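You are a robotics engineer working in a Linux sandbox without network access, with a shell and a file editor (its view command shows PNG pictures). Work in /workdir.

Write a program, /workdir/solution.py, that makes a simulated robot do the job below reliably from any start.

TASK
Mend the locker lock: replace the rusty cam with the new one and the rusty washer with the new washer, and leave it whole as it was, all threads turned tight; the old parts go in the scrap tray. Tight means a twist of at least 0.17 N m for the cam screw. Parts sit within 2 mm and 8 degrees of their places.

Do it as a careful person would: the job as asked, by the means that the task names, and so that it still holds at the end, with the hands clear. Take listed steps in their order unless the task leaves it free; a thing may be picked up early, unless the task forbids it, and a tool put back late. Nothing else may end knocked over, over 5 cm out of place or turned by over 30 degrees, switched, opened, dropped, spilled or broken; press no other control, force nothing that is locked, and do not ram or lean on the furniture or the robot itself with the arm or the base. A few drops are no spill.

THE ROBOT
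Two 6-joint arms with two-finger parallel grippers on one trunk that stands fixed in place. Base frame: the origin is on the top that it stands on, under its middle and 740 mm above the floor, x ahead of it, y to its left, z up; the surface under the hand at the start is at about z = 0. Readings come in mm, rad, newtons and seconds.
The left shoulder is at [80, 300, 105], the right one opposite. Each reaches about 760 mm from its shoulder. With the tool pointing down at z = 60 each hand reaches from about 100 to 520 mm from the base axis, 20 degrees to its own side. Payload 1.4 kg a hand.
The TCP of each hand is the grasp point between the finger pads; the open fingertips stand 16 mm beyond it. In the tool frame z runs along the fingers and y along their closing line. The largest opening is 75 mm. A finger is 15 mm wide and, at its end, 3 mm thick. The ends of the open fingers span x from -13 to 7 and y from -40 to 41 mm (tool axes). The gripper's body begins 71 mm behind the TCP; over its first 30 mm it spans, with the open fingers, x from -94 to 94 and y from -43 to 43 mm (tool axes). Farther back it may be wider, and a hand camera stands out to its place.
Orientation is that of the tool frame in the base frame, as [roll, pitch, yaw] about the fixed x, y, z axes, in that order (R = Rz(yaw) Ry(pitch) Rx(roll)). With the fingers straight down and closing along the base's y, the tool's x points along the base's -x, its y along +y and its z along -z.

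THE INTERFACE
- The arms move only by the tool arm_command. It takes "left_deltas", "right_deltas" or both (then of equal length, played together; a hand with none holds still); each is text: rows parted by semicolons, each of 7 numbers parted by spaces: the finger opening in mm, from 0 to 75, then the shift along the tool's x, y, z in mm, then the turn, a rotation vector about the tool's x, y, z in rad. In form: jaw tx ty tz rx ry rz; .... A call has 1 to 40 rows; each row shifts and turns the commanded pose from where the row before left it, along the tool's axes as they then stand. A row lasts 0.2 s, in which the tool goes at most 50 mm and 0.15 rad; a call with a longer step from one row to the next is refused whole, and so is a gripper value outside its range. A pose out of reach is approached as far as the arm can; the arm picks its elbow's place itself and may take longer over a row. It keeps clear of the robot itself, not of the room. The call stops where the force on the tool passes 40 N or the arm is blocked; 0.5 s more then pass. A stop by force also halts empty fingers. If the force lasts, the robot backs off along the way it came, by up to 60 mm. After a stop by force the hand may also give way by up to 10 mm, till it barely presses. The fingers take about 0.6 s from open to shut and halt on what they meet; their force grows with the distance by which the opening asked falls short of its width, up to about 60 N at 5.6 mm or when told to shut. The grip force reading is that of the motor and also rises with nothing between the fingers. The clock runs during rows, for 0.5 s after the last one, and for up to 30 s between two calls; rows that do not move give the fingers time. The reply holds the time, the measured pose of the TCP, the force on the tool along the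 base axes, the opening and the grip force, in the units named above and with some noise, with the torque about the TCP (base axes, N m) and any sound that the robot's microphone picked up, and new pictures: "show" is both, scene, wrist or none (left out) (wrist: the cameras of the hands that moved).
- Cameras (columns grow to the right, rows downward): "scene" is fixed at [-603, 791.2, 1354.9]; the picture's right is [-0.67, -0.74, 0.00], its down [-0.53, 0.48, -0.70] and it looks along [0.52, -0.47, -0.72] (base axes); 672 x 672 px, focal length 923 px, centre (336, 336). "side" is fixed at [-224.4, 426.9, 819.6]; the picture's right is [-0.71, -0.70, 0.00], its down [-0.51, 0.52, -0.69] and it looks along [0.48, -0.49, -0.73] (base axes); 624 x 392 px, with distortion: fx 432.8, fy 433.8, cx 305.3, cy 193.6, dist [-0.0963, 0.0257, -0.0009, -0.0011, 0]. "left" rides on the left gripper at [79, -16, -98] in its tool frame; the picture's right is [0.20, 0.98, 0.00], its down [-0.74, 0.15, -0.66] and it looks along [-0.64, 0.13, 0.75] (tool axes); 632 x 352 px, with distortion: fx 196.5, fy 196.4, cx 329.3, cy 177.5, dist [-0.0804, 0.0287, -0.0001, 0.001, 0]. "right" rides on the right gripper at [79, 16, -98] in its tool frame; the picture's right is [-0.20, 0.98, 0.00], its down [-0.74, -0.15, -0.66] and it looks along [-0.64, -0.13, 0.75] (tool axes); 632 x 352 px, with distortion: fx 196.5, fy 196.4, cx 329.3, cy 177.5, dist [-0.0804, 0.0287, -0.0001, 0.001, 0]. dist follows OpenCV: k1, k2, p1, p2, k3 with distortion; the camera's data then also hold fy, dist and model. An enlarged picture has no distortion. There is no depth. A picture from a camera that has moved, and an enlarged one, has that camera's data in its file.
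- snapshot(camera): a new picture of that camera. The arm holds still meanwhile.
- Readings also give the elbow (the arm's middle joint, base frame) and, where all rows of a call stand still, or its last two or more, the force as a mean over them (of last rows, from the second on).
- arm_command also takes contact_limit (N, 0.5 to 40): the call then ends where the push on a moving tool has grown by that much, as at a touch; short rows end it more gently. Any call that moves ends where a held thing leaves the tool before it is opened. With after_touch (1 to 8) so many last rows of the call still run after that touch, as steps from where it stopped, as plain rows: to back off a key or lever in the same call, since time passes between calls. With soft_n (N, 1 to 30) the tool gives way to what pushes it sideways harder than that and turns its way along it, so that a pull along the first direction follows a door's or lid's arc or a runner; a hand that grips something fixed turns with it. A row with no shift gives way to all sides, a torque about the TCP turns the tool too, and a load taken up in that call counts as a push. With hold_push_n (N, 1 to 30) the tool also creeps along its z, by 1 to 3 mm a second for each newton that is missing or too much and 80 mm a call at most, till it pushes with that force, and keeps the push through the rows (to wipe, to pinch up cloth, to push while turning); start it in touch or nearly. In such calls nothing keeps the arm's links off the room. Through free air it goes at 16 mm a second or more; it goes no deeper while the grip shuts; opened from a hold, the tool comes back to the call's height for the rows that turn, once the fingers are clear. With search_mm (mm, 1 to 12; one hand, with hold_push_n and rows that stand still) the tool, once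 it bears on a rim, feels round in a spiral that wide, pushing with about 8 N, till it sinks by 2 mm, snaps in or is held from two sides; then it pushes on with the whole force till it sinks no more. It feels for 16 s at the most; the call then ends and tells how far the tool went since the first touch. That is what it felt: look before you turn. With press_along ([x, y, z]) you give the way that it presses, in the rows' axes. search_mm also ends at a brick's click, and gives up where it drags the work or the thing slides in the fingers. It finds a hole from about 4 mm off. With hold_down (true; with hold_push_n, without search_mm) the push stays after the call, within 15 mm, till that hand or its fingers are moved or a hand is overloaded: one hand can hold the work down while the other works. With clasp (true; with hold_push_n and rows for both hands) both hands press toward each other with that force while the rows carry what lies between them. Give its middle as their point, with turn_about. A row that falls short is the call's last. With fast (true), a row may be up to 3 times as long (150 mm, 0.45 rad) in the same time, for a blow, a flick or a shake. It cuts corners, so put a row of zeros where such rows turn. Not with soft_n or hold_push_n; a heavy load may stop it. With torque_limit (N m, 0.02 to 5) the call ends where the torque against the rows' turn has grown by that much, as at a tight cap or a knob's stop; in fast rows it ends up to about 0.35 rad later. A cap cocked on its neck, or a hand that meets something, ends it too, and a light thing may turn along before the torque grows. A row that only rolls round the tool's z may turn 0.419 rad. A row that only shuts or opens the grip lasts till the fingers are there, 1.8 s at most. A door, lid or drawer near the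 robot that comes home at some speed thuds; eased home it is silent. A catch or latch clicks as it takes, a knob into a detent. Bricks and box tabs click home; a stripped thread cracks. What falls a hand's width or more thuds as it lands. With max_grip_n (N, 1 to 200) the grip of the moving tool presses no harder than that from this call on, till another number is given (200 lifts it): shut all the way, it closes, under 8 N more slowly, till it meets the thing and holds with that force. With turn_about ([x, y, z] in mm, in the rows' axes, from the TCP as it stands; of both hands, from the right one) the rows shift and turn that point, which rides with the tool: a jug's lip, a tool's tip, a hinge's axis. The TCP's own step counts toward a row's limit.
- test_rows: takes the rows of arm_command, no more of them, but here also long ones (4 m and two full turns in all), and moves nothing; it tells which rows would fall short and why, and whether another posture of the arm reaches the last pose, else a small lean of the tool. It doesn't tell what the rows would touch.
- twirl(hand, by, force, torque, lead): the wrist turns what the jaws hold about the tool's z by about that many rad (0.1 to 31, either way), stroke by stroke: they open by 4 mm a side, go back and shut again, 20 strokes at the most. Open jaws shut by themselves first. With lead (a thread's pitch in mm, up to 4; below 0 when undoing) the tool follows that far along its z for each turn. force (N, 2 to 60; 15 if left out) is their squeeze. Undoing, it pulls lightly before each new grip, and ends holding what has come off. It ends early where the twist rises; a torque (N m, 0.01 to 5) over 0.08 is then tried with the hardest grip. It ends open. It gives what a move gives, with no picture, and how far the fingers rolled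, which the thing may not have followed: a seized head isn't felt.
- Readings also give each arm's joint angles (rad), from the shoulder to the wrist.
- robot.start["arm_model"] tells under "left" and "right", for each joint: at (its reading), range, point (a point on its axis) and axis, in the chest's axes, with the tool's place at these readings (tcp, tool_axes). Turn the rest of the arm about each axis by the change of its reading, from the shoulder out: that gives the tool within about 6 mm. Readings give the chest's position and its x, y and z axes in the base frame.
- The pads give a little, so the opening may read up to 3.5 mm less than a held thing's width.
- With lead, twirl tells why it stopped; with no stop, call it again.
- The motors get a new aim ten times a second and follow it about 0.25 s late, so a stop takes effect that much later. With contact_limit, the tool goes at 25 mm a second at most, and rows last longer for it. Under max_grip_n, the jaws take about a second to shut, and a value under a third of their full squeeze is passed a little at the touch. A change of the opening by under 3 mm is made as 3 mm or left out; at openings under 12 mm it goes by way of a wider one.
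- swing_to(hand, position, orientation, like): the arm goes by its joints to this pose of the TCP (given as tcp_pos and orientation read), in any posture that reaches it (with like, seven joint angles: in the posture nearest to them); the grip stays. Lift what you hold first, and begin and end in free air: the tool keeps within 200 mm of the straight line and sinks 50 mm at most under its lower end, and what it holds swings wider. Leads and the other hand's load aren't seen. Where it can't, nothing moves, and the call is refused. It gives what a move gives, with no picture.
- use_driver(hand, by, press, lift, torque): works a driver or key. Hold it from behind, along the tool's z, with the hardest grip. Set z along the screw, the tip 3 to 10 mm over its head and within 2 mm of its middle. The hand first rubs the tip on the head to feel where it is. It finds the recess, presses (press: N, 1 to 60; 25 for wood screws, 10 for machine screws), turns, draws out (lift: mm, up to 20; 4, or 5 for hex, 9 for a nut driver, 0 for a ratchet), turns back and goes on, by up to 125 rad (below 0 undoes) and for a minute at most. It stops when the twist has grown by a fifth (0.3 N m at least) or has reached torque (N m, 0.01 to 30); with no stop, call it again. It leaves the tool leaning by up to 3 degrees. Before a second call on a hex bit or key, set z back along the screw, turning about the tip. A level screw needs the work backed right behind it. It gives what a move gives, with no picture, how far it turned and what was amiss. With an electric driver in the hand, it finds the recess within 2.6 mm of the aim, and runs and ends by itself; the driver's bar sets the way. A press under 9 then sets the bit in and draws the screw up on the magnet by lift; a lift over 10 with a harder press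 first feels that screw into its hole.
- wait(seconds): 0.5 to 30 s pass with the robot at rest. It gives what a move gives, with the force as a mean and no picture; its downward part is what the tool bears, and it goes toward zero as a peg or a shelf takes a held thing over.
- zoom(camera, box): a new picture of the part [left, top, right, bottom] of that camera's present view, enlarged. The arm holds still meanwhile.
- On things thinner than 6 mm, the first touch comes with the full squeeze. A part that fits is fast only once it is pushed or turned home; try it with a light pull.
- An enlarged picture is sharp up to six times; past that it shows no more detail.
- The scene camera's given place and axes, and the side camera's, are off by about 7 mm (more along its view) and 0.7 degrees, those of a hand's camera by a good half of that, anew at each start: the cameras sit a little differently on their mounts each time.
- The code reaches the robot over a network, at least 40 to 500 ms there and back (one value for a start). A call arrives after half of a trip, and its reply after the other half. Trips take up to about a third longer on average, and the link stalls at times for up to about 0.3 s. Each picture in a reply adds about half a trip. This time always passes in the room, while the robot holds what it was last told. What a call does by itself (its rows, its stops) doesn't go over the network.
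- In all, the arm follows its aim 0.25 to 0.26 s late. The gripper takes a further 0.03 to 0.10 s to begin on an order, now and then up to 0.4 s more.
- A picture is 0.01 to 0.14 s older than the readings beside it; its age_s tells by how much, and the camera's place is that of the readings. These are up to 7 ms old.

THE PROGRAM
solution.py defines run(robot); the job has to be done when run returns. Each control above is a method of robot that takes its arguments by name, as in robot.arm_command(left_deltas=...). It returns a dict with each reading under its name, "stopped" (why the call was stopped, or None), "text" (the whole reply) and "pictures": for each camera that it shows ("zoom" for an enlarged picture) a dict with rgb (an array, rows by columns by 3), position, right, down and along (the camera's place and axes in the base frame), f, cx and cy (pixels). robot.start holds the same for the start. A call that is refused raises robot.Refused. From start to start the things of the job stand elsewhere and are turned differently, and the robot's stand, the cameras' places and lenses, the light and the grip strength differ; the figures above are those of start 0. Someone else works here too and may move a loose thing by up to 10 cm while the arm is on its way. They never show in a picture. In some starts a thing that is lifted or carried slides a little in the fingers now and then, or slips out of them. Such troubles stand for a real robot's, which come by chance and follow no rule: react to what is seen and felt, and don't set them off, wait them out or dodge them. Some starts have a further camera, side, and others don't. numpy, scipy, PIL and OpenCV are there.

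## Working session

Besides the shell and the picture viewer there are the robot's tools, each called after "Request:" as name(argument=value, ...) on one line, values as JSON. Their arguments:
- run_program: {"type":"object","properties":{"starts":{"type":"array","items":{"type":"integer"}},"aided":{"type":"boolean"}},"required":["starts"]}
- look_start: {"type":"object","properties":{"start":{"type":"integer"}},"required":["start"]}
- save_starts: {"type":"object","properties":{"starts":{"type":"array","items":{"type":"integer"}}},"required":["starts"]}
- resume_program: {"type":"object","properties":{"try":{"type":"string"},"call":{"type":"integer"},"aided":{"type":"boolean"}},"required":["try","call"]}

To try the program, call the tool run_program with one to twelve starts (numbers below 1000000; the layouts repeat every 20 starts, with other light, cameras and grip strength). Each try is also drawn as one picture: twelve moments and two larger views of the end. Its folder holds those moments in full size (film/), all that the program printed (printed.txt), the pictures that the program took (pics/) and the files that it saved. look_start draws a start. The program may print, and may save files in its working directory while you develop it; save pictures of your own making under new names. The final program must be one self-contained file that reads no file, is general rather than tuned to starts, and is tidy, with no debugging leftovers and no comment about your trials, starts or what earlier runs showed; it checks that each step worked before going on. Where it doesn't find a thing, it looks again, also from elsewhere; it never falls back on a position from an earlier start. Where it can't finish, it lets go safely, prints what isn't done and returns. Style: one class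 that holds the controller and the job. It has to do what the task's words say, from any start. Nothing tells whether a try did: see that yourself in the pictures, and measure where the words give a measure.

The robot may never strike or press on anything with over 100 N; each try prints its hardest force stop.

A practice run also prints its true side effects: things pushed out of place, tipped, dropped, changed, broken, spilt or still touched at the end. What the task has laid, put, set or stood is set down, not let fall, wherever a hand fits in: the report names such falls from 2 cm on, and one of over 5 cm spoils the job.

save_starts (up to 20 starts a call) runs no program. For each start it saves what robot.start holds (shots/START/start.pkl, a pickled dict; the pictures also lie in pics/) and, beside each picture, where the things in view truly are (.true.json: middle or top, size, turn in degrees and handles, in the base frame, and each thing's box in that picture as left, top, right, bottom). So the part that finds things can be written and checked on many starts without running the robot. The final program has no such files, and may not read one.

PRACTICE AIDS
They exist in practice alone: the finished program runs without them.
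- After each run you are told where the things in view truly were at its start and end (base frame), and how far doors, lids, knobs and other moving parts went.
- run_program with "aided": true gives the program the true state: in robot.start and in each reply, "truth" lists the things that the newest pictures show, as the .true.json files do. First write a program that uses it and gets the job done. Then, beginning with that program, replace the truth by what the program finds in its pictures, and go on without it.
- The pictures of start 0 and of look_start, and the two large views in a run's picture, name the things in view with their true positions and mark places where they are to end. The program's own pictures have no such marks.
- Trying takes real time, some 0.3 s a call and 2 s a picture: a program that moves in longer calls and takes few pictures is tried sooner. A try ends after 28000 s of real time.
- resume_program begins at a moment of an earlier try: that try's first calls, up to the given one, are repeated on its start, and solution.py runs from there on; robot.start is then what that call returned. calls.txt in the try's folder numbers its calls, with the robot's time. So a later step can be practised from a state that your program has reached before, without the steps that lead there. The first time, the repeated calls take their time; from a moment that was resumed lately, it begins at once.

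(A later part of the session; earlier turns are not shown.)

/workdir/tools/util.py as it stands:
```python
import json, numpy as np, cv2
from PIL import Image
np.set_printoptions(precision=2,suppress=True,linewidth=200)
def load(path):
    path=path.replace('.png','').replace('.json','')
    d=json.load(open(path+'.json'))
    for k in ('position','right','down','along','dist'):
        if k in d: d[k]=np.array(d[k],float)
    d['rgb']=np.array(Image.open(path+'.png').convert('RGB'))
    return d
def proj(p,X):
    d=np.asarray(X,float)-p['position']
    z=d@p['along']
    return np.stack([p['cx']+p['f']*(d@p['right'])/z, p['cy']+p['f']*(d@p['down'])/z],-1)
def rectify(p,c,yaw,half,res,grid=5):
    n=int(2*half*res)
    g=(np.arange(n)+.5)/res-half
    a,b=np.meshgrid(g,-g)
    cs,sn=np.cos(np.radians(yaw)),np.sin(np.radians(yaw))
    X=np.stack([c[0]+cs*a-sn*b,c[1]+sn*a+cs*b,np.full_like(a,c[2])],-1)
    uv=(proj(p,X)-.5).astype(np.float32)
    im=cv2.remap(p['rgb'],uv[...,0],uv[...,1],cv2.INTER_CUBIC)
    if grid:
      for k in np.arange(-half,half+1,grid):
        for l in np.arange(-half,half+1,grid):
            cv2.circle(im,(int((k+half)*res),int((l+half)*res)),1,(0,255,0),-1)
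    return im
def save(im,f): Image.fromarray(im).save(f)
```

```bash
cd /workdir; cat src/60_sight.py src/70_screw.py
```

```text
    def park(self, hand):
        self.travel(hand, shift(360, 400 * hand.side, 115) @ reaching(15 * hand.side))

    # -- sight

    def look(self, hand, point=None, span=56):
        """A picture from a hand's camera: all of its view, or so many mm around a point."""
        half, middle = hand.size / 2, hand.size / 2
        if point is not None:
            local = apply(inverse(hand.pose @ hand.mount), point)
            depth = max(local[2], 30)
            half = half * np.clip(span * hand.focal / depth / hand.size[1], 1 / 6, 1)
            middle = np.clip(hand.centre + hand.focal * local[:2] / depth, half, hand.size - half)
        box = [int(round(x)) for x in (*(middle - half), *(middle + half))]
        picture = self.robot.zoom(camera=hand.name, box=box)["pictures"]["zoom"]
        hand.pose = camera_pose(picture) @ inverse(hand.stated_mount)
        view = make_view(picture, hand.pose @ hand.mount)
        view.screens = [silhouette(view, apply(hand.pose, solid), 4) for solid in finger_solids(hand.width)]
        return view

    def calibrate(self, hand):
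        """Find out where the camera truly sits on the hand, from where it sees the fingertips."""
        for x, y, heading in VIEWPOINTS:
            self.travel(hand, self.viewpoint(hand, x, y, heading), jaw=60)
            self.read(self.robot.wait(seconds=.5))
            at_rest = hand.pose
            view = self.look(hand, apply(hand.pose, (3, 0, 8)), 55)
            hand.stated_mount = inverse(at_rest) @ hand.pose @ hand.stated_mount
            view.screens, tips = [], hand.pose @ shift(z=16)
            seen = search(view, fingertips(hand.width), tips, 20, yaws=(0,), heights=range(-9, 10, 3),
                          least=.64, slack=(9, 9, 9, .05, .05, .05))
            if seen is not None:
                hand.mount = shift(*-(inverse(tips) @ seen)[:3, 3]) @ hand.mount
                return
        raise Unfinished(f"the {hand.name} camera doesn't show its fingers")

    @staticmethod
    def viewpoint(hand, x, y, heading):
        return shift(x, y * hand.side, 140) @ reaching(-heading * hand.side)

    def spot(self, hand, names):
        """Search a hand's whole view for things and note where they are. Gives those not found."""
        wide = self.look(hand)
        return [name for name in names if not self.spot_one(hand, wide, name)]

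    def spot_one(self, hand, wide, name):
        shape, colour, heights = THINGS[name]
        ground, tried = shift(*apply(hand.pose, (-20, 0, 0))[:2]), []
        for score, guess in candidates(wide, shape, colour, ground, 230, range(0, shape.period, 12), heights):
            if score < .38 or len(tried) == 2:
                break
            if all(np.linalg.norm(guess[:2, 3] - other) > 30 for other in tried):
                tried.append(guess[:2, 3])
                if self.locate(hand, name, guess, 14 + shape.size / 5) is not None:
                    return True
        return False

    def locate(self, hand, name, guess, radius):
        """Measure a thing near a guess and note where it is; None if it isn't there. It may lean."""
        shape, colour, heights = THINGS[name]
        if len(heights) == 1:
            guess = shift(z=heights[0] - guess[2, 3]) @ level(guess)
        if name in MOUNTED and np.linalg.norm((guess - self.places["lock"])[:3, 3]) < 25:
            shape = MOUNTED[name]
        view = self.look(hand, apply(guess, (*shape.face.mean(0), 0)), 1.25 * shape.size + 1.6 * radius)
        yaws = range(0, shape.period, 10) if radius > 10 else (-6, 0, 6)
        if shape is TRAY:  # its faint rim is told from its foot only by keeping it on the table
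            pose = search(view, shape, guess, radius, colour, yaws, (0,), least=.42, slack=(20, 20, .01, .01, .01, 9))
        else:
            pose = search(view, shape, guess, radius, colour, yaws, np.array([-1, 0, 1]) * min(radius / 2, 12))
        if pose is None and radius > 10 and len(heights) > 1:
            pose = search(view, shape, level(guess), radius, colour, yaws, (-8, 4), LEANING)
        if pose is None or not -25 < pose[2, 3] < 90:
            return None
        turn = yaw_of(inverse(guess) @ pose)
        self.places[name] = pose @ spin(z=wrap(turn, shape.period) - turn)
        return self.places[name]

    def survey(self, names, first):
        """Look from one place after another until all these things are found."""
        for viewpoints in (VIEWPOINTS[:3], VIEWPOINTS[3:]):
            for hand in (first, self.other(first)):
                self.make_room(hand)
                for viewpoint in viewpoints:
                    self.travel(hand, self.viewpoint(hand, *viewpoint))
                    names = self.spot(hand, names)
                    if not names:
                        return
        raise Unfinished("not found: " + ", ".join(names))

    def find(self, hand, name):
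        """Look for a thing anew: where it was, all round the hand, and then from other places."""
        self.play(hand, self.way_up(hand))
        if self.locate(hand, name, self.places[name], 30) is None and self.spot(hand, [name]):
            self.survey([name], hand)

    def other(self, hand):
        return self.left if hand is self.right else self.right

    def make_room(self, hand):
        other = self.other(hand)
        if other.pose[1, 3] * other.side < 280:
            self.park(other)

    # -- turning the screw

    def see_base(self, shape, guess, radius, screw_height=None):
        """The pose of the lock's cam or of the block, by a close look of the right hand, and the picture."""
        for wider in (0, 15, 30):
            middle = apply(guess, (9 * (shape is STACK), 0, 0))
            view = self.look(self.right, middle, 44 + 1.6 * (radius + wider))
            if screw_height is not None:
                view.screens.append(silhouette(view, apply(guess @ shift(z=screw_height), SCREW.head)))
            pose = search(view, shape, guess, radius + wider)
            if pose is not None:
                return pose, view
        return None, view

    @staticmethod
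    def over(thing, heading, height):
        """The tool pose that has the fingertips at a height over a thing."""
        return thing @ shift(z=height) @ reaching(heading - yaw_of(thing))

    def map_lock(self):
        """Measure the lock all along a stroke, as the readings' error changes with the wrist's turn."""
        hand, lock = self.right, level(self.places["lock"])
        headings = self.bearing(hand, lock[:3, 3]) + np.linspace(STROKE, -STROKE, 5)
        self.make_room(hand)
        self.travel(hand, self.over(lock, headings[0], 50), jaw=50)
        lock = self.see_base(STACK, lock, 40)[0]
        for heading in headings:
            if lock is not None:
                self.play(hand, self.orbit(lambda _: lock, heading, 22))
                lock = self.ring[heading] = self.see_base(STACK, lock, 12)[0]
        if lock is None:
            raise Unfinished("the lock isn't to be seen from close by")
        self.places["lock"] = hand.lock = self.ring[headings[2]]

    def lock_at(self, heading):
        headings = sorted(self.ring)
        share = np.interp(heading, headings, range(len(headings)))
        index = min(int(share), len(headings) - 2)
        return blend(self.ring[headings[index]], self.ring[headings[index + 1]], share - index)

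    def heading(self, hand, pose):
        """Which way a tool pose faces, within half a turn of the arm's own direction."""
        bearing = self.bearing(hand, pose[:3, 3])
        return bearing + wrap(yaw_of(pose) + 180 - bearing)

    def orbit(self, lock_at, heading, height):
        """The right hand's way round the lock's axis to a heading, at a height over the cam."""
        hand = self.right
        first = self.heading(hand, hand.command)
        path = self.line(hand, self.over(lock_at(first), first, height))
        for between in np.linspace(first, heading, int(abs(heading - first) / 7.5) + 2)[1:]:
            path += self.line(hand, self.over(lock_at(between), between, height), start=path[-1])
        return path

    def twist(self, turn, pull=0, step=7.5, **limits):
        """Turn the gripped screw by so many degrees (undoing if above 0), aiming mm above its thread.

        Tells how far the hand turned, how far it rose beyond the thread's lead, and if the twist stopped it.
        """
        hand = self.right
        first = self.heading(hand, hand.pose)
        grip = inverse(self.lock_at(first)) @ hand.pose

        def threaded(angle):
            return self.lock_at(first + angle) @ shift(z=PITCH * angle / 360) @ spin(z=angle) @ grip

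        path = [hand.aim]
        for angle in np.linspace(0, turn, int(abs(turn) / step) + 2)[1:]:
            path += self.line(hand, shift(z=pull) @ threaded(angle), start=path[-1])
        stopped = self.play(hand, path[1:], **limits)
        turned = self.heading(hand, hand.pose) - first
        return Record(turned=turned, rise=(hand.pose - threaded(turned))[2, 3],
                      resisted="torque" in (stopped or "") and hand.width > 7)

    def see_screw(self, shape, guess, height):
        """The pose of the screw that stands in the lock or the block, or None, and its height there."""
        base, view = self.see_base(shape, guess, 5, height)
        if base is None:
            return None, height
        view.screens.pop()
        if shape is STACK:
            starts, play = [base @ shift(z=max(height + more, 0)) for more in (0, -.8, .8, -1.6, 1.6)], .15
        else:
            starts, play = [base @ shift(*aside) for aside in [(0, 0), *arc(.9)[:-1:8]]], .7
        screw = measure(view, SCREW, starts, least=.4, slack=(play, play, .15 / play, .1, .1, .1), reach=.5)
        return screw, (height if screw is None else (inverse(base) @ screw)[2, 3])

    def pinch_head(self, screw, heading):
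        """Shut the right hand on the head of a standing screw. Tells whether it has it."""
        hand = self.right
        self.trim(hand, self.over(screw, heading, HEAD_GRIP), (1.2, 1.2, .55, 2.5))
        self.set_jaw(hand, 0)
        if 7.5 < hand.width < 11:
            return True
        self.set_jaw(hand, 24)
        return False

    def grip_screw(self, heading, height):
        """Take the head of the screw that stands in the lock. Gives the screw's height."""
        for _ in range(5):
            self.play(self.right, self.orbit(self.lock_at, heading, height + 10), jaw=24)
            screw, height = self.see_screw(STACK, self.lock_at(heading), height)
            if screw is not None and self.pinch_head(screw, heading):
                return height
        raise Unfinished("the screw's head can't be gripped")

    def unscrew(self):
        """Undo the screw stroke by stroke under a light pull, until it comes away in the fingers."""
        hand, height = self.right, 0
        for _ in range(30):
            height = self.grip_screw(min(self.ring), height)
            stroke = self.twist(2 * STROKE, pull=14)
            if stroke.rise > 4 and hand.width > 7:
                hand.held = Record(name="screw", width=11, pose=inverse(HEAD_HOLD))
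                return
            if hand.width > 7:
                self.twist(-15, pull=8)
                height += PITCH * (stroke.turned - 15) / 360
            self.set_jaw(hand, 24)
        raise Unfinished("the screw doesn't come out")

    def screw_in(self, height):
        """Turn the screw in stroke by stroke until it bears on the cam, and then tighten it."""
        for _ in range(20):
            run_up = RUN_UP * (height < .6)
            height = self.grip_screw(max(self.ring) - run_up, height)
            if run_up:
                self.twist(run_up)
            stroke = self.twist(-2 * STROKE, pull=-2, torque_limit=SNUG)
            self.set_jaw(self.right, 24)
            if (stroke.resisted and height < 1.2 or height < -.2) and self.tighten():
                return
            height = max(0, height + PITCH * (stroke.turned + run_up) / 360)
        raise Unfinished("the screw doesn't get tight")

    def tighten(self):
        """Turn the screw slowly onto its seat. Tells whether it withstood the twist that is asked for."""
        for torque in TIGHT:
            self.grip_screw(np.median(list(self.ring)), 0)
            back = self.twist(RUN_UP).turned
            stroke = self.twist(-RUN_UP - 28, pull=-3, step=2, torque_limit=torque)
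            self.set_jaw(self.right, 24)
            if stroke.resisted and back + stroke.turned < 12:
                return True
        return False

    # -- carrying the screw

    def see_held_screw(self, also=None):
        """Measure the held screw anew. Gives its pose, None if it is gone, and the picture."""
        hand = self.right
        middle = apply(hand.pose @ hand.held.pose, (0, 0, -5))
        view = self.look(hand, middle, 40) if also is None else self.look(hand, (middle + also) / 2, 52)
        if hand.width < 6:
            return None, view
        starts = [hand.pose @ inverse(HEAD_HOLD) @ shift(x, 0, 2.5) @ spin(y=tilt) @ shift(z=-2.5)
                  for x in np.arange(-2.8, 3, .7) for tilt in (0, -9, 9, -18, 18)]
        screw = measure(view, LOOSE_SCREW, starts, least=.5, slack=(1, 1, .2, 1, 4, .01), reach=.5)
        if screw is not None:
            hand.held.pose = inverse(hand.pose) @ screw
            view.screens.append(silhouette(view, apply(screw, SCREW.hull), 4))
        return screw, view

    def see_hole(self, shape, guess, radius):
        """Measure the held screw and the thing with the hole beneath it. Gives the latter, or None."""
        screw, view = self.see_held_screw(guess[:3, 3])
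        if screw is None:
            return None
        return search(view, shape, guess, radius, yaws=(-4, 0, 4), heights=(-radius / 3, 0, radius / 3),
                      least=.5, slack=(4, 4, 3, 1, 1, 2))

    def follow_hole(self, shape, guess):
        """Measure the thing with the hole again, while the screw is close over it."""
        hand = self.right
        view = self.look(hand, guess[:3, 3], 52)
        view.screens.append(silhouette(view, apply(hand.pose @ hand.held.pose, SCREW.hull), 8))
        seen = search(view, shape, guess, 4, yaws=(0,), heights=(-1.5, 0, 1.5), least=.5,
                      slack=(3, 3, 2, .7, .7, 1.5))
        return guess if seen is None or np.linalg.norm((seen - guess)[:3, 3]) > 4.5 else seen

    def over_hole(self, hole, heading, height):
        """The tool pose that holds the screw upright with its tip at a height over a hole."""
        tip = hole @ shift(z=height) @ spin(z=heading - yaw_of(hole))
        return self.holding_at(self.right, tip @ inverse(SCREW_TIP))

    def lower_screw(self, shape, hole, heading):
        """Steer the held screw's tip into a hole by sight. Tells whether it is in."""
        hand = self.right
        for height, radius in ((20, 12), (9, 6)):
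            self.glide(hand, self.over_hole(hole, heading, height))
            hole = self.see_hole(shape, hole, radius)
            if hole is None:
                return False
        tip = hand.held.pose @ SCREW_TIP
        self.trim(hand, self.over_hole(hole, heading, 3), (.8, .8, 1, 3), 3, point=tip)
        for aim in AIMS:
            presses, before = 0, np.inf
            for _ in range(12):
                hole = self.follow_hole(shape, hole)
                target = hole @ spin(z=heading - yaw_of(hole)) @ shift(*aim)
                *aside, height = (inverse(target) @ hand.pose @ tip)[:3, 3]
                aside = np.linalg.norm(aside)
                if height < -2.1 and aside < 2.5:
                    return True
                if presses > 2 and height > -.6:
                    break
                presses += bool(presses or height < -.6 or (aside < .55 and height < 2.2))
                hover = max(1.2, min(height + .5, 2.1)) if aside > .75 * before else 1.2
                goal, before = self.over_hole(target, heading, height - 1.5 if presses else hover), aside
                self.trim(hand, goal, (.25, .25, .6, 4), 1, False, tip)
        return False

    def start_thread(self):
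        """Put the held screw in the spindle and turn it until it withstands a pull."""
        hand, heading = self.right, max(self.ring)
        self.make_room(hand)
        for _ in range(6):
            self.travel(hand, self.over_hole(self.lock_at(heading), heading, 40))
            if self.lower_screw(OPEN_LOCK, self.lock_at(heading), heading):
                self.twist(-2 * STROKE, pull=-9)
                self.play(hand, [hand.joints])
                before = hand.pose
                self.rise(hand, 14)
                if (hand.pose - before)[2, 3] < 5 or hand.width < 6:
                    self.let_go(hand, 24)
                    return
            self.rise(hand, 20)
            if hand.width < 6:
                raise Unfinished("the screw has left the fingers")
        raise Unfinished("the screw's thread doesn't catch")

    def plan_block(self):
        """The right hand's best heading at the spares board's block, or None if it is out of reach."""
        hand, block = self.right, level(self.places["board"] @ shift(*BLOCK_AT, 12))
        obstacles = self.obstacles(hand, "screw")
        poses = {heading: self.over(block, heading, 14)
                 for heading in self.bearing(hand, block[:3, 3]) + np.arange(-105, 106, 15)}
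        for heading in sorted(poses, key=lambda each: self.awkwardness(hand, poses[each], 24, obstacles)):
            if self.within_reach(hand, poses[heading], 8):
                return heading
        return None

    def go_to_block(self):
        """Bring the right hand over the block, wherever it now is. Gives its pose and the heading."""
        hand = self.right
        for _ in range(4):
            heading, known = self.plan_block(), self.places["board"]
            if heading is None:
                break
            self.make_room(hand)
            self.travel(hand, self.over(level(known @ shift(*BLOCK_AT, 12)), heading, 70))
            board = self.locate(hand, "board", known, 40)
            if board is None:
                self.find(hand, "board")
            elif np.linalg.norm((board - known)[:2, 3]) < 20:
                return board @ shift(*BLOCK_AT, 12), heading
        raise Unfinished("the block for the screw can't be reached")

    def park_screw(self):
        """Stand the screw in the block, which frees the right hand."""
        hand = self.right
        for _ in range(4):
            if self.lower_screw(BLOCK, *self.go_to_block()):
                before = hand.pose
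                self.play(hand, self.line(hand, shift(z=-17) @ before, step=3, start=hand.joints))
                if (before - hand.pose)[2, 3] > 4:
                    self.let_go(hand, 24)
                    self.screw_parked = True
                    return
            self.rise(hand, 20)
            if hand.width < 6:
                raise Unfinished("the screw has left the fingers")
        raise Unfinished("the screw doesn't go into the block")

    def unpark_screw(self):
        hand = self.right
        for _ in range(5):
            screw, heading = self.go_to_block()
            for height in (24, 10):
                if screw is not None:
                    self.play(hand, self.line(hand, self.over(screw, heading, height)), jaw=24)
                    screw = self.see_screw(BLOCK, screw, 0)[0]
            if screw is not None and self.pinch_head(screw, heading):
                hand.held = Record(name="screw", width=11, pose=inverse(HEAD_HOLD))
                self.rise(hand, HOVER)
                if hand.width > 6:
                    self.screw_parked = False
                    return
                self.let_go(hand, 24)
        raise Unfinished("the screw can't be taken from the block")
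```

```bash
cd /workdir; cat src/75_parts.py
```

```text
    # -- planning

    def obstacles(self, hand, name):
        found = [(np.eye(4), MAST), (level(self.lock_for(hand)), DOOR), (self.places["board"], FITTINGS)]
        if name == "new washer":
            found.append((self.places["board"] @ shift(24.5, 25, 11), SPARE_CAM))
        return [(inverse(pose @ shift(*top)), np.array([length, width]) / 2, radius)
                for pose, boxes in found for top, length, width, radius in boxes]

    def lock_for(self, hand):
        return self.places["lock"] if hand.lock is None else hand.lock

    def awkwardness(self, hand, pose, opening, obstacles):
        """What speaks against a tool pose: a lean, a far-turned wrist, and things close to the hand."""
        roll = abs(self.heading(hand, pose) - self.bearing(hand, pose[:3, 3]))
        slope = np.degrees(np.arcsin(pose[2, 1]))
        cost = (tilt_of(pose) / 9) ** 2 + (slope / 7) ** 2 + (roll / 70) ** 4
        points = apply(pose, hand_points(opening))
        for into, half, radius in obstacles:
            local = apply(into, points)
            beside = np.linalg.norm(np.maximum(np.abs(local[:, :2]) - half, 0), axis=1) - radius
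            inside = np.minimum((np.abs(local[:, :2]) - half).max(1), 0)
            gap = np.maximum(beside + inside, local[:, 2]).min()
            cost += 12 * np.exp(-max(gap, -6) / 3) + 2 * np.exp(-max(gap, 0) / 15)
        return cost

    def within_reach(self, hand, pose, slack):
        """Whether the arm takes a pose with so many mm to spare, and without meeting its own foot."""
        outward = spin(z=self.bearing(hand, pose[:3, 3]))[:3, 0]
        above = shift(*outward * slack) @ shift(z=HOVER) @ pose
        if not all(self.posture(hand, each, .08)[1] for each in (pose, above)):
            return False
        if np.linalg.norm(pose[:2, 3] - hand.points[0, :2]) > 210:
            return True
        probe = Record(command=hand.command, jaw=hand.jaw)
        way = np.linspace(hand.aim, self.posture(hand, shift(*outward * -6) @ pose)[0], 8)[1:]
        rows = ";".join(self.row(probe, self.forward(hand, joints)[0]) for joints in way)
        return f"row {len(way)}:" not in self.robot.test_rows(**{hand.name + "_deltas": rows})["text"]

    def plan_grip(self, hand, name, slack, to_lock=True):
        """The best way for a hand to hold a part, also at the lock if it is to go there, or None."""
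        shape, part, obstacles = THINGS[name][0], self.places[name], self.obstacles(hand, name)
        seats = [self.lock_for(hand) @ spin(z=yaw) for yaw in range(0, 360, shape.period)]
        options = []
        for (heading, offset, width, cost), lean, play in product(shape.grips, LEANS, (14, 7)):
            grip = shift(offset, 0, -GRIP_DEPTH) @ reaching(heading, lean)
            poses = [part @ grip]
            cost += self.awkwardness(hand, poses[0], width + play, obstacles) + 14 / play
            cost += sum(5 * np.exp(-np.linalg.norm(self.miss(poses[0], pose)[3:]) / .4) for pose in self.failed)
            if name in NEW_PARTS and to_lock:
                more, seat = min((self.awkwardness(hand, seat @ grip, width, ()), k)
                                 for k, seat in enumerate(seats))
                cost, poses = cost + more + (lean / 9) ** 2, poses + [seats[seat] @ grip]
            options.append(Record(cost=cost, hand=hand, grip=grip, width=width, opening=width + play,
                                  poses=poses))
        for option in sorted(options, key=lambda each: each.cost):
            if all(self.within_reach(hand, pose, slack) for pose in option.poses):
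                return option
        if name in NEW_PARTS and to_lock and (option := self.plan_grip(hand, name, slack, False)):
            option.cost += RELAY_COST
            return option
        return None

    def plan_drop(self, hand, place, slack):
        """The best tool pose for laying a part in the tray or on the board, or None."""
        obstacles, options = [(inverse(shift(*top)), np.zeros(2), radius) for top, _, _, radius in MAST], []
        taken = self.laid + [self.places[name][:3, 3] for name in NEW_PARTS]
        for spot, turn, lean in product(SPOTS[place], (-80, -40, 0, 40, 80), LEANS):
            point = apply(self.places[place], spot)
            pose = shift(*point) @ reaching(self.bearing(hand, point) + turn, lean)
            crowded = sum(8 * np.exp(-np.linalg.norm((point - other)[:2]) / 30) for other in taken)
            options.append(Record(cost=self.awkwardness(hand, pose, 40, obstacles) + crowded + abs(spot[1]) / 17,
                                  pose=pose, point=point))
        for option in sorted(options, key=lambda each: each.cost):
            if self.within_reach(hand, option.pose, slack):
                return option
        return None

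    def choose_hand(self, name):
        """The hand for a part. The right one may have to put the screw away, which counts against it."""
        costs = {}
        for index, hand in enumerate(self.hands):
            grip = self.plan_grip(hand, name, 15)
            if grip is None or (hand.held and self.plan_block() is None):
                continue
            costs[index] = grip.cost + PARKING_COST * bool(hand.held)
            if name in NEW_PARTS:
                costs[index] += PARKING_COST * (hand.lock is None)
            else:
                drop = self.plan_drop(hand, "tray", 15)
                costs[index] += RELAY_COST if drop is None else drop.cost
        if not costs:
            raise Unfinished(f"the {name} is out of reach")
        return self.hands[min(costs, key=costs.get)]

    # -- carrying parts

    def see_held(self, hand, also=None):
        """Measure the held plate anew. Gives its pose, None if it is gone, and the picture."""
        held = hand.held
        shape, colour, _ = THINGS[held.name]
        guess = hand.pose @ held.pose
        middle = apply(guess, (*shape.face.mean(0), 0))
        if also is None:
            view = self.look(hand, middle, 1.4 * shape.size)
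        else:
            view = self.look(hand, (middle + also) / 2, 70)
        if hand.width < held.width - 6:
            return None, view
        guess = hand.pose @ held.pose
        pose = measure(view, shape, [guess], colour, least=.75, reach=1.2, slack=(3, 3, 3, 6, 6, 6))
        if pose is None:
            ranked = candidates(view, shape, colour, guess, 8, (-12, 0, 12))
            starts = [each @ spin(*tilt) for _, each in ranked for tilt in ((0, 0), *arc(16)[:-1:12])]
            starts += [hand.pose @ shift(z=15) @ spin(y=pivot) @ shift(z=-15) @ held.pose
                       for pivot in range(-48, 49, 12)]
            pose = measure(view, shape, starts, colour)
        if pose is not None:
            held.pose = inverse(hand.pose) @ pose
        return pose, view

    def pick(self, hand, name):
        """Take a cam or washer by its rim. Tells whether it is in the fingers."""
        self.make_room(hand)
        self.travel(hand, shift(z=HOVER + 10) @ self.plan_grip(hand, name, 15).poses[0], jaw=60)
        if self.locate(hand, name, self.places[name], 40) is None:
            return False
        if np.linalg.norm((self.places[name] - self.places["board"])[:2, 3]) < 130:
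            self.locate(hand, "board", self.places["board"], 40)
        plan = self.plan_grip(hand, name, 5)
        if plan is None:
            return False
        above = shift(z=HOVER) @ plan.poses[0]
        if np.linalg.norm(self.miss(hand.command, above)[3:]) > .5:
            self.travel(hand, above)
            if self.locate(hand, name, self.places[name], 15) is None:
                return False
        self.glide(hand, shift(z=18) @ self.places[name] @ plan.grip, jaw=plan.opening)
        for height, tolerance in ((7, (1, 1, 1.5, 1.5)), (0, (1, 1, .45, 1.5))):
            part = self.locate(hand, name, self.places[name], 7)
            if part is None:
                return False
            self.trim(hand, part @ shift(z=height) @ plan.grip, tolerance, learn=height > 0)
        if hand.lock is None and name in OLD_PARTS and not self.failed:
            hand.lock = part @ shift(z=3 * (name == "rusty washer"))
        self.set_jaw(hand, 0)
        if -4 < hand.width - plan.width < 1.5:
            hand.held = Record(name=name, width=plan.width, pose=inverse(plan.grip))
            self.rise(hand, HOVER)
            if self.holds(hand):
                return True
        self.failed.append(plan.poses[0])
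        self.let_go(hand, plan.opening)
        return False

    def fetch(self, name):
        """Get a cam or washer into the fingers of the better hand. Gives that hand."""
        self.failed = []
        for _ in range(7):
            hand = self.choose_hand(name)
            if hand.held:
                self.park_screw()
            elif self.pick(hand, name):
                return hand
            else:
                self.find(hand, name)
        raise Unfinished(f"the {name} can't be picked up")

    def lay_down(self, hand, place):
        """Lay the held part in the tray or on the board. Tells whether it got there."""
        for _ in range(4):
            plan, known = self.plan_drop(hand, place, 15), self.places[place]
            if plan is None:
                return False
            self.make_room(hand)
            self.travel(hand, shift(z=60) @ plan.pose)
            seen = self.locate(hand, place, known, 40)
            if seen is None:
                self.find(hand, place)
            elif np.linalg.norm((seen - known)[:2, 3]) < 30 and (plan := self.plan_drop(hand, place, 5)):
                break
        else:
            raise Unfinished(f"the {place} isn't to be seen from close by")
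        self.glide(hand, shift(z=45) @ plan.pose)
        if not self.holds(hand):
            return False
        self.play(hand, self.line(hand, shift(z=-8) @ plan.pose, step=8))
        self.places[hand.held.name] = level(hand.pose @ hand.held.pose)
        self.laid.append(plan.point)
        self.let_go(hand, hand.held.width + 10)
        return True

    @staticmethod
    def holds(hand):
        return hand.held is not None and hand.width > max(hand.held.width - 12, 6)

    def in_tray(self, name):
        local = inverse(self.places["tray"]) @ self.places[name]
        return abs(local[0, 3]) < 58 and abs(local[1, 3]) < 48 and local[2, 3] < -5

    def regain(self, hand, name):
        """Set aside a part that the hand couldn't deliver, or let it be lost, and find it again."""
        if self.holds(hand) and not self.lay_down(hand, "board") and self.holds(hand):
            raise Unfinished(f"there is no place for the {name}")
        hand.held = None
        self.set_jaw(hand, 60)
        self.find(hand, name)
```

```bash
cd /workdir; cat src/78_seat.py src/90_job.py; cat tools/dev.py; cat tools/ed.py; cat tools/show.py
```

```text
    # -- seating a plate

    @staticmethod
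    def holding_at(hand, pose):
        """The tool pose that puts the held thing at a pose."""
        return pose @ inverse(hand.held.pose)

    def plan_seating(self, hand, shape):
        """The best of the poses in which the held plate fits the spindle, or None."""
        seats = [self.lock_for(hand) @ spin(z=yaw) for yaw in range(0, 360, shape.period)]
        seats = [seat for seat in seats if self.within_reach(hand, self.holding_at(hand, seat), 0)]
        return min(seats, key=lambda seat: self.awkwardness(hand, self.holding_at(hand, seat), 30, ()), default=None)

    def see_beneath(self, hand, also=None):
        """Measure the held plate. Gives its pose or None, and the picture of what shows past it."""
        part, view = self.see_held(hand, also)
        if part is not None:
            view.screens.append(plate_screen(view, part, THINGS[hand.held.name][0].outline))
        return part, view

    def steer_on(self, hand, lock):
        """Nudge the held plate about on the spindle's end, which shows in its hole, until it sinks."""
        before = np.inf
        for _ in range(14):
            part, view = self.see_beneath(hand)
            if part is None or (height := (inverse(lock) @ part)[2, 3]) < .7:
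                return
            end = lock @ shift(z=height - ON_SPINDLE)
            seen = search(view, SPINDLE, end, 4, yaws=(0,), heights=(0,), least=.5,
                          slack=(3, 3, .01, .01, .01, 1.5))
            aside = np.inf if seen is None else np.linalg.norm((inverse(seen) @ part)[:2, 3])
            if max(aside, before) < .45 and height < ON_SPINDLE:
                return
            stuck = max(.7, .75 * before) < aside
            before = np.inf if stuck else aside
            goal = (end if seen is None else seen) @ shift(z=ON_SPINDLE + (.4 if stuck else -1.1))
            self.trim(hand, self.holding_at(hand, goal), (.15, .15, .45, 2), 1, False, hand.held.pose)

    def press_home(self, hand, depth):
        """Push the held plate down. Tells whether the square then keeps it from turning and shows in its hole."""
        pressed, yaws = shift(z=-13 - depth) @ hand.pose @ hand.held.pose, []
        self.play(hand, self.line(hand, self.holding_at(hand, pressed), step=3, start=hand.joints))
        for turn in (-12, 12, 2):
            self.play(hand, self.line(hand, self.holding_at(hand, pressed @ spin(z=turn))))
            yaws.append(yaw_of(inverse(pressed) @ hand.pose @ hand.held.pose))
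        part, view = self.see_held(hand)
        if part is None or yaws[1] - yaws[0] > 16:
            return False
        spindle = part @ shift(z=depth)
        bore = search(view, BORE, spindle, 2, yaws=(0,), heights=(0,), least=.5, slack=(2, 2, *[.01] * 4))
        return bore is not None and np.linalg.norm((inverse(spindle) @ bore)[:2, 3]) < .9

    def see_lock(self, hand, lock):
        """Measure the lock past the held plate. None if either isn't to be seen."""
        cam = THINGS[hand.held.name][0] is CAM
        radius = 30 if hand.lock is None else 12
        for clear in (22, -22, 0) if cam and hand.held.pose[0, 0] > .5 else (0, 18, -18):
            self.glide(hand, self.holding_at(hand, lock @ shift(0, clear, 40)))
            part, view = self.see_beneath(hand, lock[:3, 3])
            if part is None:
                return None
            seen = search(view, LOCK_WITH_WASHER if cam else BARE_LOCK, lock, radius, yaws=(0,),
                          heights=np.linspace(-radius, radius, 3) / 4, least=.5,
                          slack=np.array([4, 4, 2, .7, .7, 1.5]) * radius / 12)
            if seen is not None:
                return seen
        return None

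    def seat(self, hand):
        """Put the held plate on the spindle. Tells whether it lies there."""
        shape = THINGS[hand.held.name][0]
        lock = self.plan_seating(hand, shape)
        if lock is None:
            return False
        self.travel(hand, self.holding_at(hand, shift(z=40) @ lock))
        for _ in range(3):
            lock = self.see_lock(hand, lock)
            if lock is None:
                return False
            for _ in range(2):
                self.glide(hand, self.holding_at(hand, lock @ shift(z=14)))
                for height, tolerance, tries in ((5, (.6, .6, 1, 1), 6), (2.5, (.4, .4, .5, 2), 1)):
                    goal = self.holding_at(hand, lock @ shift(z=height))
                    self.trim(hand, goal, tolerance, tries, tries > 1, hand.held.pose)
                self.steer_on(hand, lock)
                if self.press_home(hand, 3 * (shape is WASHER)):
                    self.let_go(hand, hand.held.width + 12)
                    return True
                blocked = (inverse(lock) @ hand.pose @ hand.held.pose)[2, 3]
                lock = lock @ shift(z=np.clip(blocked + 1 - ON_SPINDLE, -3, 3))
                self.rise(hand, 20)
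                if not self.holds(hand):
                    return False
        return False

    # -- the job

    def get_ready(self):
        names = ["tray", "new cam", "new washer", "board", "lock"]
        for hand in self.hands:
            self.make_room(hand)
            self.calibrate(hand)
            names = self.spot(hand, names)
        if names:
            self.survey(names, self.right)
        self.map_lock()

    def scrap(self, name):
        """Take an old part off the lock and lay it in the tray."""
        known = self.right.lock if self.left.lock is None else self.left.lock
        self.places[name] = known @ shift(z=-3 * (name == "rusty washer"))
        for _ in range(5):
            hand = self.fetch(name)
            if self.lay_down(hand, "tray"):
                self.find(hand, "tray")
            else:
                self.regain(hand, name)
            if self.in_tray(name):
                return
        raise Unfinished(f"the {name} doesn't get into the tray")

    def fit_new(self, name):
        """Put a new part on the spindle."""
        for _ in range(5):
            hand = self.fetch(name)
            if self.seat(hand):
                return
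            self.regain(hand, name)
        raise Unfinished(f"the {name} doesn't go onto the spindle")

    def put_screw_back(self):
        if self.screw_parked:
            self.unpark_screw()
        self.start_thread()
        self.screw_in(5.5)

    def inspect(self):
        """See that the new cam lies as the old one did, under a screw that is down."""
        heading = np.median(list(self.ring))
        self.play(self.right, self.orbit(self.lock_at, heading, 22), jaw=50)
        cam = self.see_base(STACK, self.lock_at(heading), 5, 0)[0]
        if cam is None or abs(yaw_of(inverse(self.lock_at(heading)) @ cam)) > 8:
            raise Unfinished("the cam doesn't lie as it did")

    def withdraw(self):
        """Set down whatever is still held and take both hands out of the way."""
        for hand in sorted(self.hands, key=lambda each: each.pose[1, 3] * each.side):
            with suppress(Unfinished, self.robot.Refused):
                if self.holds(hand) and hand.held.name == "screw":
                    self.park_screw()
                elif self.holds(hand):
                    self.lay_down(hand, "board")
            with suppress(Unfinished, self.robot.Refused):
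                if self.holds(hand):
                    self.play(hand, self.line(hand, shift(z=-hand.pose[2, 3]) @ hand.pose), contact_limit=6)
                self.set_jaw(hand, max(hand.width + 10, 24))
                self.park(hand)

    def run(self):
        steps = [("find the parts", self.get_ready),
                 ("take the screw out", self.unscrew),
                 *[(f"scrap the {name}", partial(self.scrap, name)) for name in OLD_PARTS],
                 *[(f"fit the {name}", partial(self.fit_new, name)) for name in NEW_PARTS],
                 ("put the screw back and tighten it", self.put_screw_back),
                 ("check the lock", self.inspect)]
        try:
            while steps:
                steps[0][1]()
                steps.pop(0)
            print("Done: the lock is mended and the old parts are in the tray.")
        except (Unfinished, self.robot.Refused) as trouble:
            print(f"Stopped, as {trouble}. Not done: {'; '.join(name for name, _ in steps)}.")
        self.withdraw()


def run(robot):
    LockRepair(robot).run()
import sys,pickle,glob,os,traceback; sys.path.insert(0,'/workdir')
import core
from core import *
np.set_printoptions(precision=2,suppress=True,linewidth=200)
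LOG=open('log.txt','w')
def log(*a): print(*a,file=LOG,flush=True)
class Counted:
    def __init__(s,robot,n=0): s.r=robot;s.n=n;s.start=robot.start;s.Refused=robot.Refused;s.last=robot.start;s.truth={}
    def __getattr__(s,name):
        f=getattr(s.r,name)
        def call(**kw):
            r=f(**kw);s.n+=1
            if 'time_s' in r: s.last=r
            for t in r.get('truth',[]): s.truth[t['name']]=t
            if r.get('stopped'): log(s.n,'STOP',r['stopped'][:110])
            for l in r.get('text','').split('\n'):
                if 'sound' in l or 'heard' in l: log(s.n,'SOUND',l)
            return r
        return call
NAMES={id(v):k for k,v in vars(core).items() if isinstance(v,Record)}
FITS=[];CUR=[None]
_measure=core.measure
def measure(view,shape,starts,colour=None,least=.55,**o):
    got=[];_fit=core.fit
    def fit(*a,**k): got.append(_fit(*a,**k));return got[-1]
    core.fit=fit
    try: r=_measure(view,shape,starts,colour,least,**o)
    finally: core.fit=_fit
    b=max(got,key=lambda f:f.score);J=CUR[0];n=NAMES.get(id(shape),'?')
    FITS.append((view.n,n,view.pose,b.pose,apply(b.pose,shown_edges(view,shape,b.pose)[:,:3]),r is not None))
    log(view.n,'  fit',n,'OK' if r is not None else 'NO',f'{b.score:.2f} {b.share:.2f}',b.pose[:3,3],f'yaw {yaw_of(b.pose):.1f}',np.degrees(b.pose[:2,2]).round(1))
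    return r
core.measure=measure
class Dev(LockRepair):
    def __init__(s,robot,resume=None):
        CUR[0]=s;s.nudges=[]
        if resume is None: super().__init__(Counted(robot))
        else:
            d=pickle.load(open(resume,'rb'));n=d.pop('n');s.__dict__.update(d);s.robot=Counted(robot,n);s.nudges=[]
            for h in s.hands: h.limits=np.array(pickle.load(open('/workdir/shots/0/start.pkl','rb'))['arm_model'][h.name]['range'])[JOINTS]+(.002,-.002)
    def mark(s,name):
        d={k:v for k,v in s.__dict__.items() if k not in('robot','nudges')};d['n']=s.robot.n
        pickle.dump(d,open(name+'.pkl','wb'));log(s.robot.n,'MARK',name,s.robot.last['time_s'])
    def look(s,*a,**k):
        v=super().look(*a,**k);v.n=s.robot.n;return v
    def nudge(s,hand,step,learn=True):
        q=hand.joints;b=hand.breakaway.copy();super().nudge(hand,step,learn);s.nudges.append((hand.name,step,hand.joints-q,b,learn))
    def trim(s,hand,goal,*a,**k):
        n=s.robot.n;P=k.get('point',FINGERTIPS);e0=s.miss(hand.pose@P,goal@P);r=super().trim(hand,goal,*a,**k);e=s.miss(hand.pose@P,goal@P)
        if k.get('tries',1)==0: return r
        log(s.robot.n,'  trim',r,s.robot.n-n,e0[:3].round(1),'->',e[:3],np.degrees(e[3:]).round(1));return r
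    def say(s,*a):
        log(s.robot.n,*a)
    def true(s,*names):
        return [(n,s.robot.truth[n]['centre'],s.robot.truth[n]['yaw'],s.robot.truth[n]['tilt']) for n in names if n in s.robot.truth]
    def done(s): pickle.dump((FITS,s.nudges),open('fits.pkl','wb'))
def traced(name):
    def f(s,*a,**k):
        r=getattr(LockRepair,name)(s,*a,**k)
        log(s.robot.n,name,[x if isinstance(x,(str,int)) else round(x,2) if isinstance(x,float) else getattr(x,'name','.') for x in a],'->',r if isinstance(r,(str,bool,float,int,np.bool_)) else '','w',s.left.width,s.right.width,'t',s.robot.last['time_s']);return r
    setattr(Dev,name,f)
for n in ('calibrate','map_lock','pick','lay_down','let_go','seat','lower_screw','start_thread','screw_in','tighten','find','regain','survey','pinch_head','withdraw','in_tray'): traced(n)
def marked(name):
    def f(s,*a):
        r=getattr(LockRepair,name)(s,*a);s.mark('_'.join([name,*a]).replace(' ','_'));return r
    setattr(Dev,name,f)
for n in ('get_ready','unscrew','scrap','fit_new','park_screw','unpark_screw','start_thread'): marked(n)
def twist(s,turn,*a,**k):
    h=s.right;r=LockRepair.twist(s,turn,*a,**k)
    log(s.robot.n,'  twist',turn,k,'did',round(r.turned,1),'rise',round(r.rise,1),'w',h.width,s.robot.last['right_ft_torque'][2],s.robot.last['right_grasp_force'],'RESISTED' if r.resisted else '');return r
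Dev.twist=twist
def see_screw(s,*a):
    r=LockRepair.see_screw(s,*a);log(s.robot.n,'  screw height',round(r[1],2),s.true('cam screw','new cam'));return r
Dev.see_screw=see_screw
def follow_hole(s,shape,g):
    r=LockRepair.follow_hole(s,shape,g);h=s.right;f=r@spin(z=s.heading(h,h.pose)-yaw_of(r));log(s.robot.n,'  tip',(inverse(f)@h.pose@h.held.pose@SCREW_TIP)[:3,3].round(1));return r
Dev.follow_hole=follow_hole
def steer_on(s,hand,lock):
    n=s.robot.n;s.steer=[];s._lock=lock;LockRepair.steer_on(s,hand,lock);s._lock=None
    log(s.robot.n,'  steer',(s.robot.n-n+1)//2,' '.join(s.steer),'z',round((inverse(lock)@hand.pose@hand.held.pose)[2,3],1),s.true(hand.held.name))
Dev.steer_on=steer_on
_search=core.search
def search(view,shape,guess,*a,**k):
    r=_search(view,shape,guess,*a,**k);J=CUR[0]
    if shape is SPINDLE and getattr(J,'_lock',None) is not None:
        h=[h for h in J.hands if h.held and h.held.name!='screw'][0];p=h.pose@h.held.pose
        J.steer.append('none' if r is None else '%.1f,%.1f,%.1f'%(*(inverse(r@spin(z=J.heading(h,h.pose)-yaw_of(r)))@p)[:2,3],(inverse(J._lock)@p)[2,3]))
    return r
core.search=search
def press_home(s,hand,depth):
    ys=[];_play=s.play
    def play(*a,**k): _play(*a,**k);ys.append(round(yaw_of(hand.pose),1))
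    s.play=play
    try: r=LockRepair.press_home(s,hand,depth)
    finally: del s.play
    log(s.robot.n,'press_home',r,ys,s.true(hand.held.name),s.robot.last[hand.name+'_wrist_force'],'t',s.robot.last['time_s']);return r
Dev.press_home=press_home
_pg=LockRepair.plan_grip
def plan_grip(s,hand,name,*a):
    p=_pg(s,hand,name,*a)
    log(s.robot.n,'  plan',hand.name,name,a,p and f"cost {p.cost:.1f} h{wrap(yaw_of(p.grip)+180)%360:.0f} l{tilt_of(p.grip):.0f} open {p.opening}");return p
Dev.plan_grip=plan_grip
_U=core.Unfinished
_U.__init__=lambda s,*a:(Exception.__init__(s,*a),log('UNFINISHED',*a,[f.name for f in traceback.extract_stack()[-8:-1]]))[0]
def go(robot,body,resume=None):
    J=Dev(robot,resume)
    try: body(J)
    except Exception: print(traceback.format_exc()[-700:])
    finally: J.done()
def edit(p,*pairs):
    p='/workdir/'+p;s=open(p).read()
    for a,b in pairs:
        if isinstance(a,tuple):
            i=s.index(a[0]);j=s.index(a[1],i) if a[1] else len(s);s=s[:i]+b+s[j:]
        else:
            assert a in s,(p,a);s=s.replace(a,b)
    open(p,'w').write(s)
"""show.py run_dir first_call last_call [cols width] : zoom pictures with their fits"""
import sys,pickle,glob; sys.path[:0]=['/workdir','/workdir/tools']
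from data import *
def zooms(d):
    calls=[l.split() for l in open(d+'/calls.txt') if l.strip() and l.split()[0].isdigit()]
    ns=[int(c[0]) for c in calls if c[-1]=='zoom'];fs=sorted(glob.glob(d+'/pics/*zoom.png'),key=lambda f:int(f.split('/')[-1].split('_')[0]))
    return dict(zip(ns[-len(fs):],fs))
if __name__=='__main__':
    d=sys.argv[1];a,b=int(sys.argv[2]),int(sys.argv[3]);cols=int(sys.argv[4]) if len(sys.argv)>4 else 3;w=int(sys.argv[5]) if len(sys.argv)>5 else 500
    F=pickle.load(open(d+'/fits.pkl','rb'))[0];ims=[]
    for n,f in zooms(d).items():
        if not a<=n<=b: continue
        v=vw(f);im=v.rgb.copy();last={}
        for x in F:
            if x[0]==n: last[x[1]]=x
        for x in last.values():
            if len(sys.argv)>6: break
            v.pose=x[2]
            for px,py in project(v,x[4]): cv2.circle(im,(int(px),int(py)),1,(0,255,0) if x[5] else (255,0,255),-1)
        cv2.putText(im,str(n),(5,25),0,.9,(255,255,0),2);ims.append(im)
    tile(ims,cols,width=w)
```

```bash
cd /workdir; ls runs | tail -12; ls runs/046_start27; cat /tmp/t7.py; cat /tmp/t11.py; cat tools/data.py
```

```text
042_start5
042_start7
042_start8
043_start3
044_start8
045_start17
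046_start20
046_start26
046_start27
046_start33
047_start27
047_start33
calls.txt
film
film.png
fits.pkl
get_ready.pkl
log.txt
park_screw.pkl
pics
printed.txt
scrap_rusty_cam.pkl
scrap_rusty_washer.pkl
solution.py
unscrew.pkl
import sys,time; sys.path[:0]=['/workdir','/workdir/tools']
from data import *; from show import zooms
def redo(run,n,name,mounted=False,radius=20):
    d='/workdir/runs/'+run;F=[x for x in pickle.load(open(d+'/fits.pkl','rb'))[0] if x[0]==n][-1]
    v=vw(zooms(d)[n]);v.pose=F[2]
    J=LockRepair.__new__(LockRepair);J.places={'lock':F[3] if mounted else shift(999)};J.look=lambda *a:v
    sc=[];f=core.fit
    def fit(*a,**k): r=f(*a,**k);sc.append(r.score);return r
    core.fit=fit;t=time.process_time();p=J.locate(None,name,level(F[3]),radius);core.fit=f
    print(run,n,name,None if p is None else (p[:3,3].round(1),round(yaw_of(p)),np.degrees(p[:2,2]).round(1)),np.round(sorted(sc)[::-1][:6],2),f'{time.process_time()-t:.1f}s')
    return overlay(v,[(MOUNTED[name] if mounted else THINGS[name][0],F[3] if p is None else p)],1)
ims=[redo('042_start7',n,'new washer') for n in (26,36,37)]+[redo('042_start7',5,'tray',radius=44),redo('042_start8',196,'tray',radius=40),redo('042_start17',168,'tray',radius=40)]
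tile(ims,3,width=420)
import sys,time; sys.path[:0]=['/workdir','/workdir/tools']
from data import *; from show import zooms
np.set_printoptions(precision=2,suppress=True,linewidth=200)
rows=[]
for d in sorted(glob.glob('/workdir/runs/04[26]_start*')):
    Z=zooms(d)
    for n,name,cam,pose,pts,ok in {(x[0],x[1]):x for x in pickle.load(open(d+'/fits.pkl','rb'))[0] if x[1] in('WASHER','CAM')}.values():
        if n not in Z: continue
        v=vw(Z[n]);v.pose=cam;S=getattr(core,name);f=fit(v,S,pose,reach=.5)
        if f.score<.7: continue
        px=project(v,apply(pose,prism(S.face,0)));rgb=sample(v.image,px)
        rows.append((name,d[-6:],n,np.median(rgb,0),np.median(tint(rgb),0),[likeness(rgb,c).mean() for c in (BRASS,RUST,STEEL)]))
for r in rows:
    if max(r[5])<.7: print(r[0],r[1],r[2],r[3].round(),r[4],np.array(r[5]))
print(len(rows))
import sys,json,glob,pickle; sys.path[:0]=['/workdir','/workdir/tools']
import numpy as np,cv2
from util import load,save
import core
from core import *
def shots(run='019',starts=range(10)):
    out=[]
    for s in starts:
        d=f'/workdir/runs/{run}_start{s}'
        L=json.load(open(f'/workdir/shots/{s}/pics/000_scene.true.json'))['things']
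        for c in ('side','left','right'): L+=json.load(open(f'/workdir/shots/{s}/pics/000_{c}.true.json'))['things']
        truth={t['name']:t for t in L}
        for f,(tag,h,T,w) in zip(sorted(glob.glob(d+'/pics/*zoom.png')),json.load(open(d+'/tags.json'))):
            out.append(Record(start=s,file=f,tag=tag,hand=h,pose=np.array(T),width=w,truth=truth))
    return out
def vw(f):
    p=load(f);v=make_view(p,camera_pose(p));v.rgb=p['rgb'];return v
def tile(ims,cols,name='pics/a.png',width=None):
    if width: ims=[cv2.resize(i,(width,i.shape[0]*width//i.shape[1]),interpolation=cv2.INTER_AREA) for i in ims]
    H=max(i.shape[0] for i in ims);W=max(i.shape[1] for i in ims);R=-(-len(ims)//cols)
    o=np.zeros((R*H,cols*W,3),np.uint8)
    for k,i in enumerate(ims): o[k//cols*H:k//cols*H+i.shape[0],k%cols*W:k%cols*W+i.shape[1]]=i
    save(o,'/workdir/'+name)
def overlay(v,items,k=2,crop=None):
    im=cv2.resize(v.rgb,None,fx=k,fy=k,interpolation=cv2.INTER_CUBIC)
    for (sh,T),c in zip(items,[(0,255,0),(255,0,255),(0,255,255),(255,255,0)]):
        for x,y in project(v,apply(T,shown_edges(v,sh,T)[:,:3])): cv2.circle(im,(int(x*k),int(y*k)),1,c,-1)
    if crop is not None:
        x,y=(project(v,crop[0])*k).astype(int);r=int(crop[1]*k*v.focal/np.linalg.norm(crop[0]-v.pose[:3,3]))
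        im=cv2.resize(np.pad(im,((r,r),(r,r),(0,0)))[max(y,0):y+2*r,max(x,0):x+2*r],(480,480))
    return im
```

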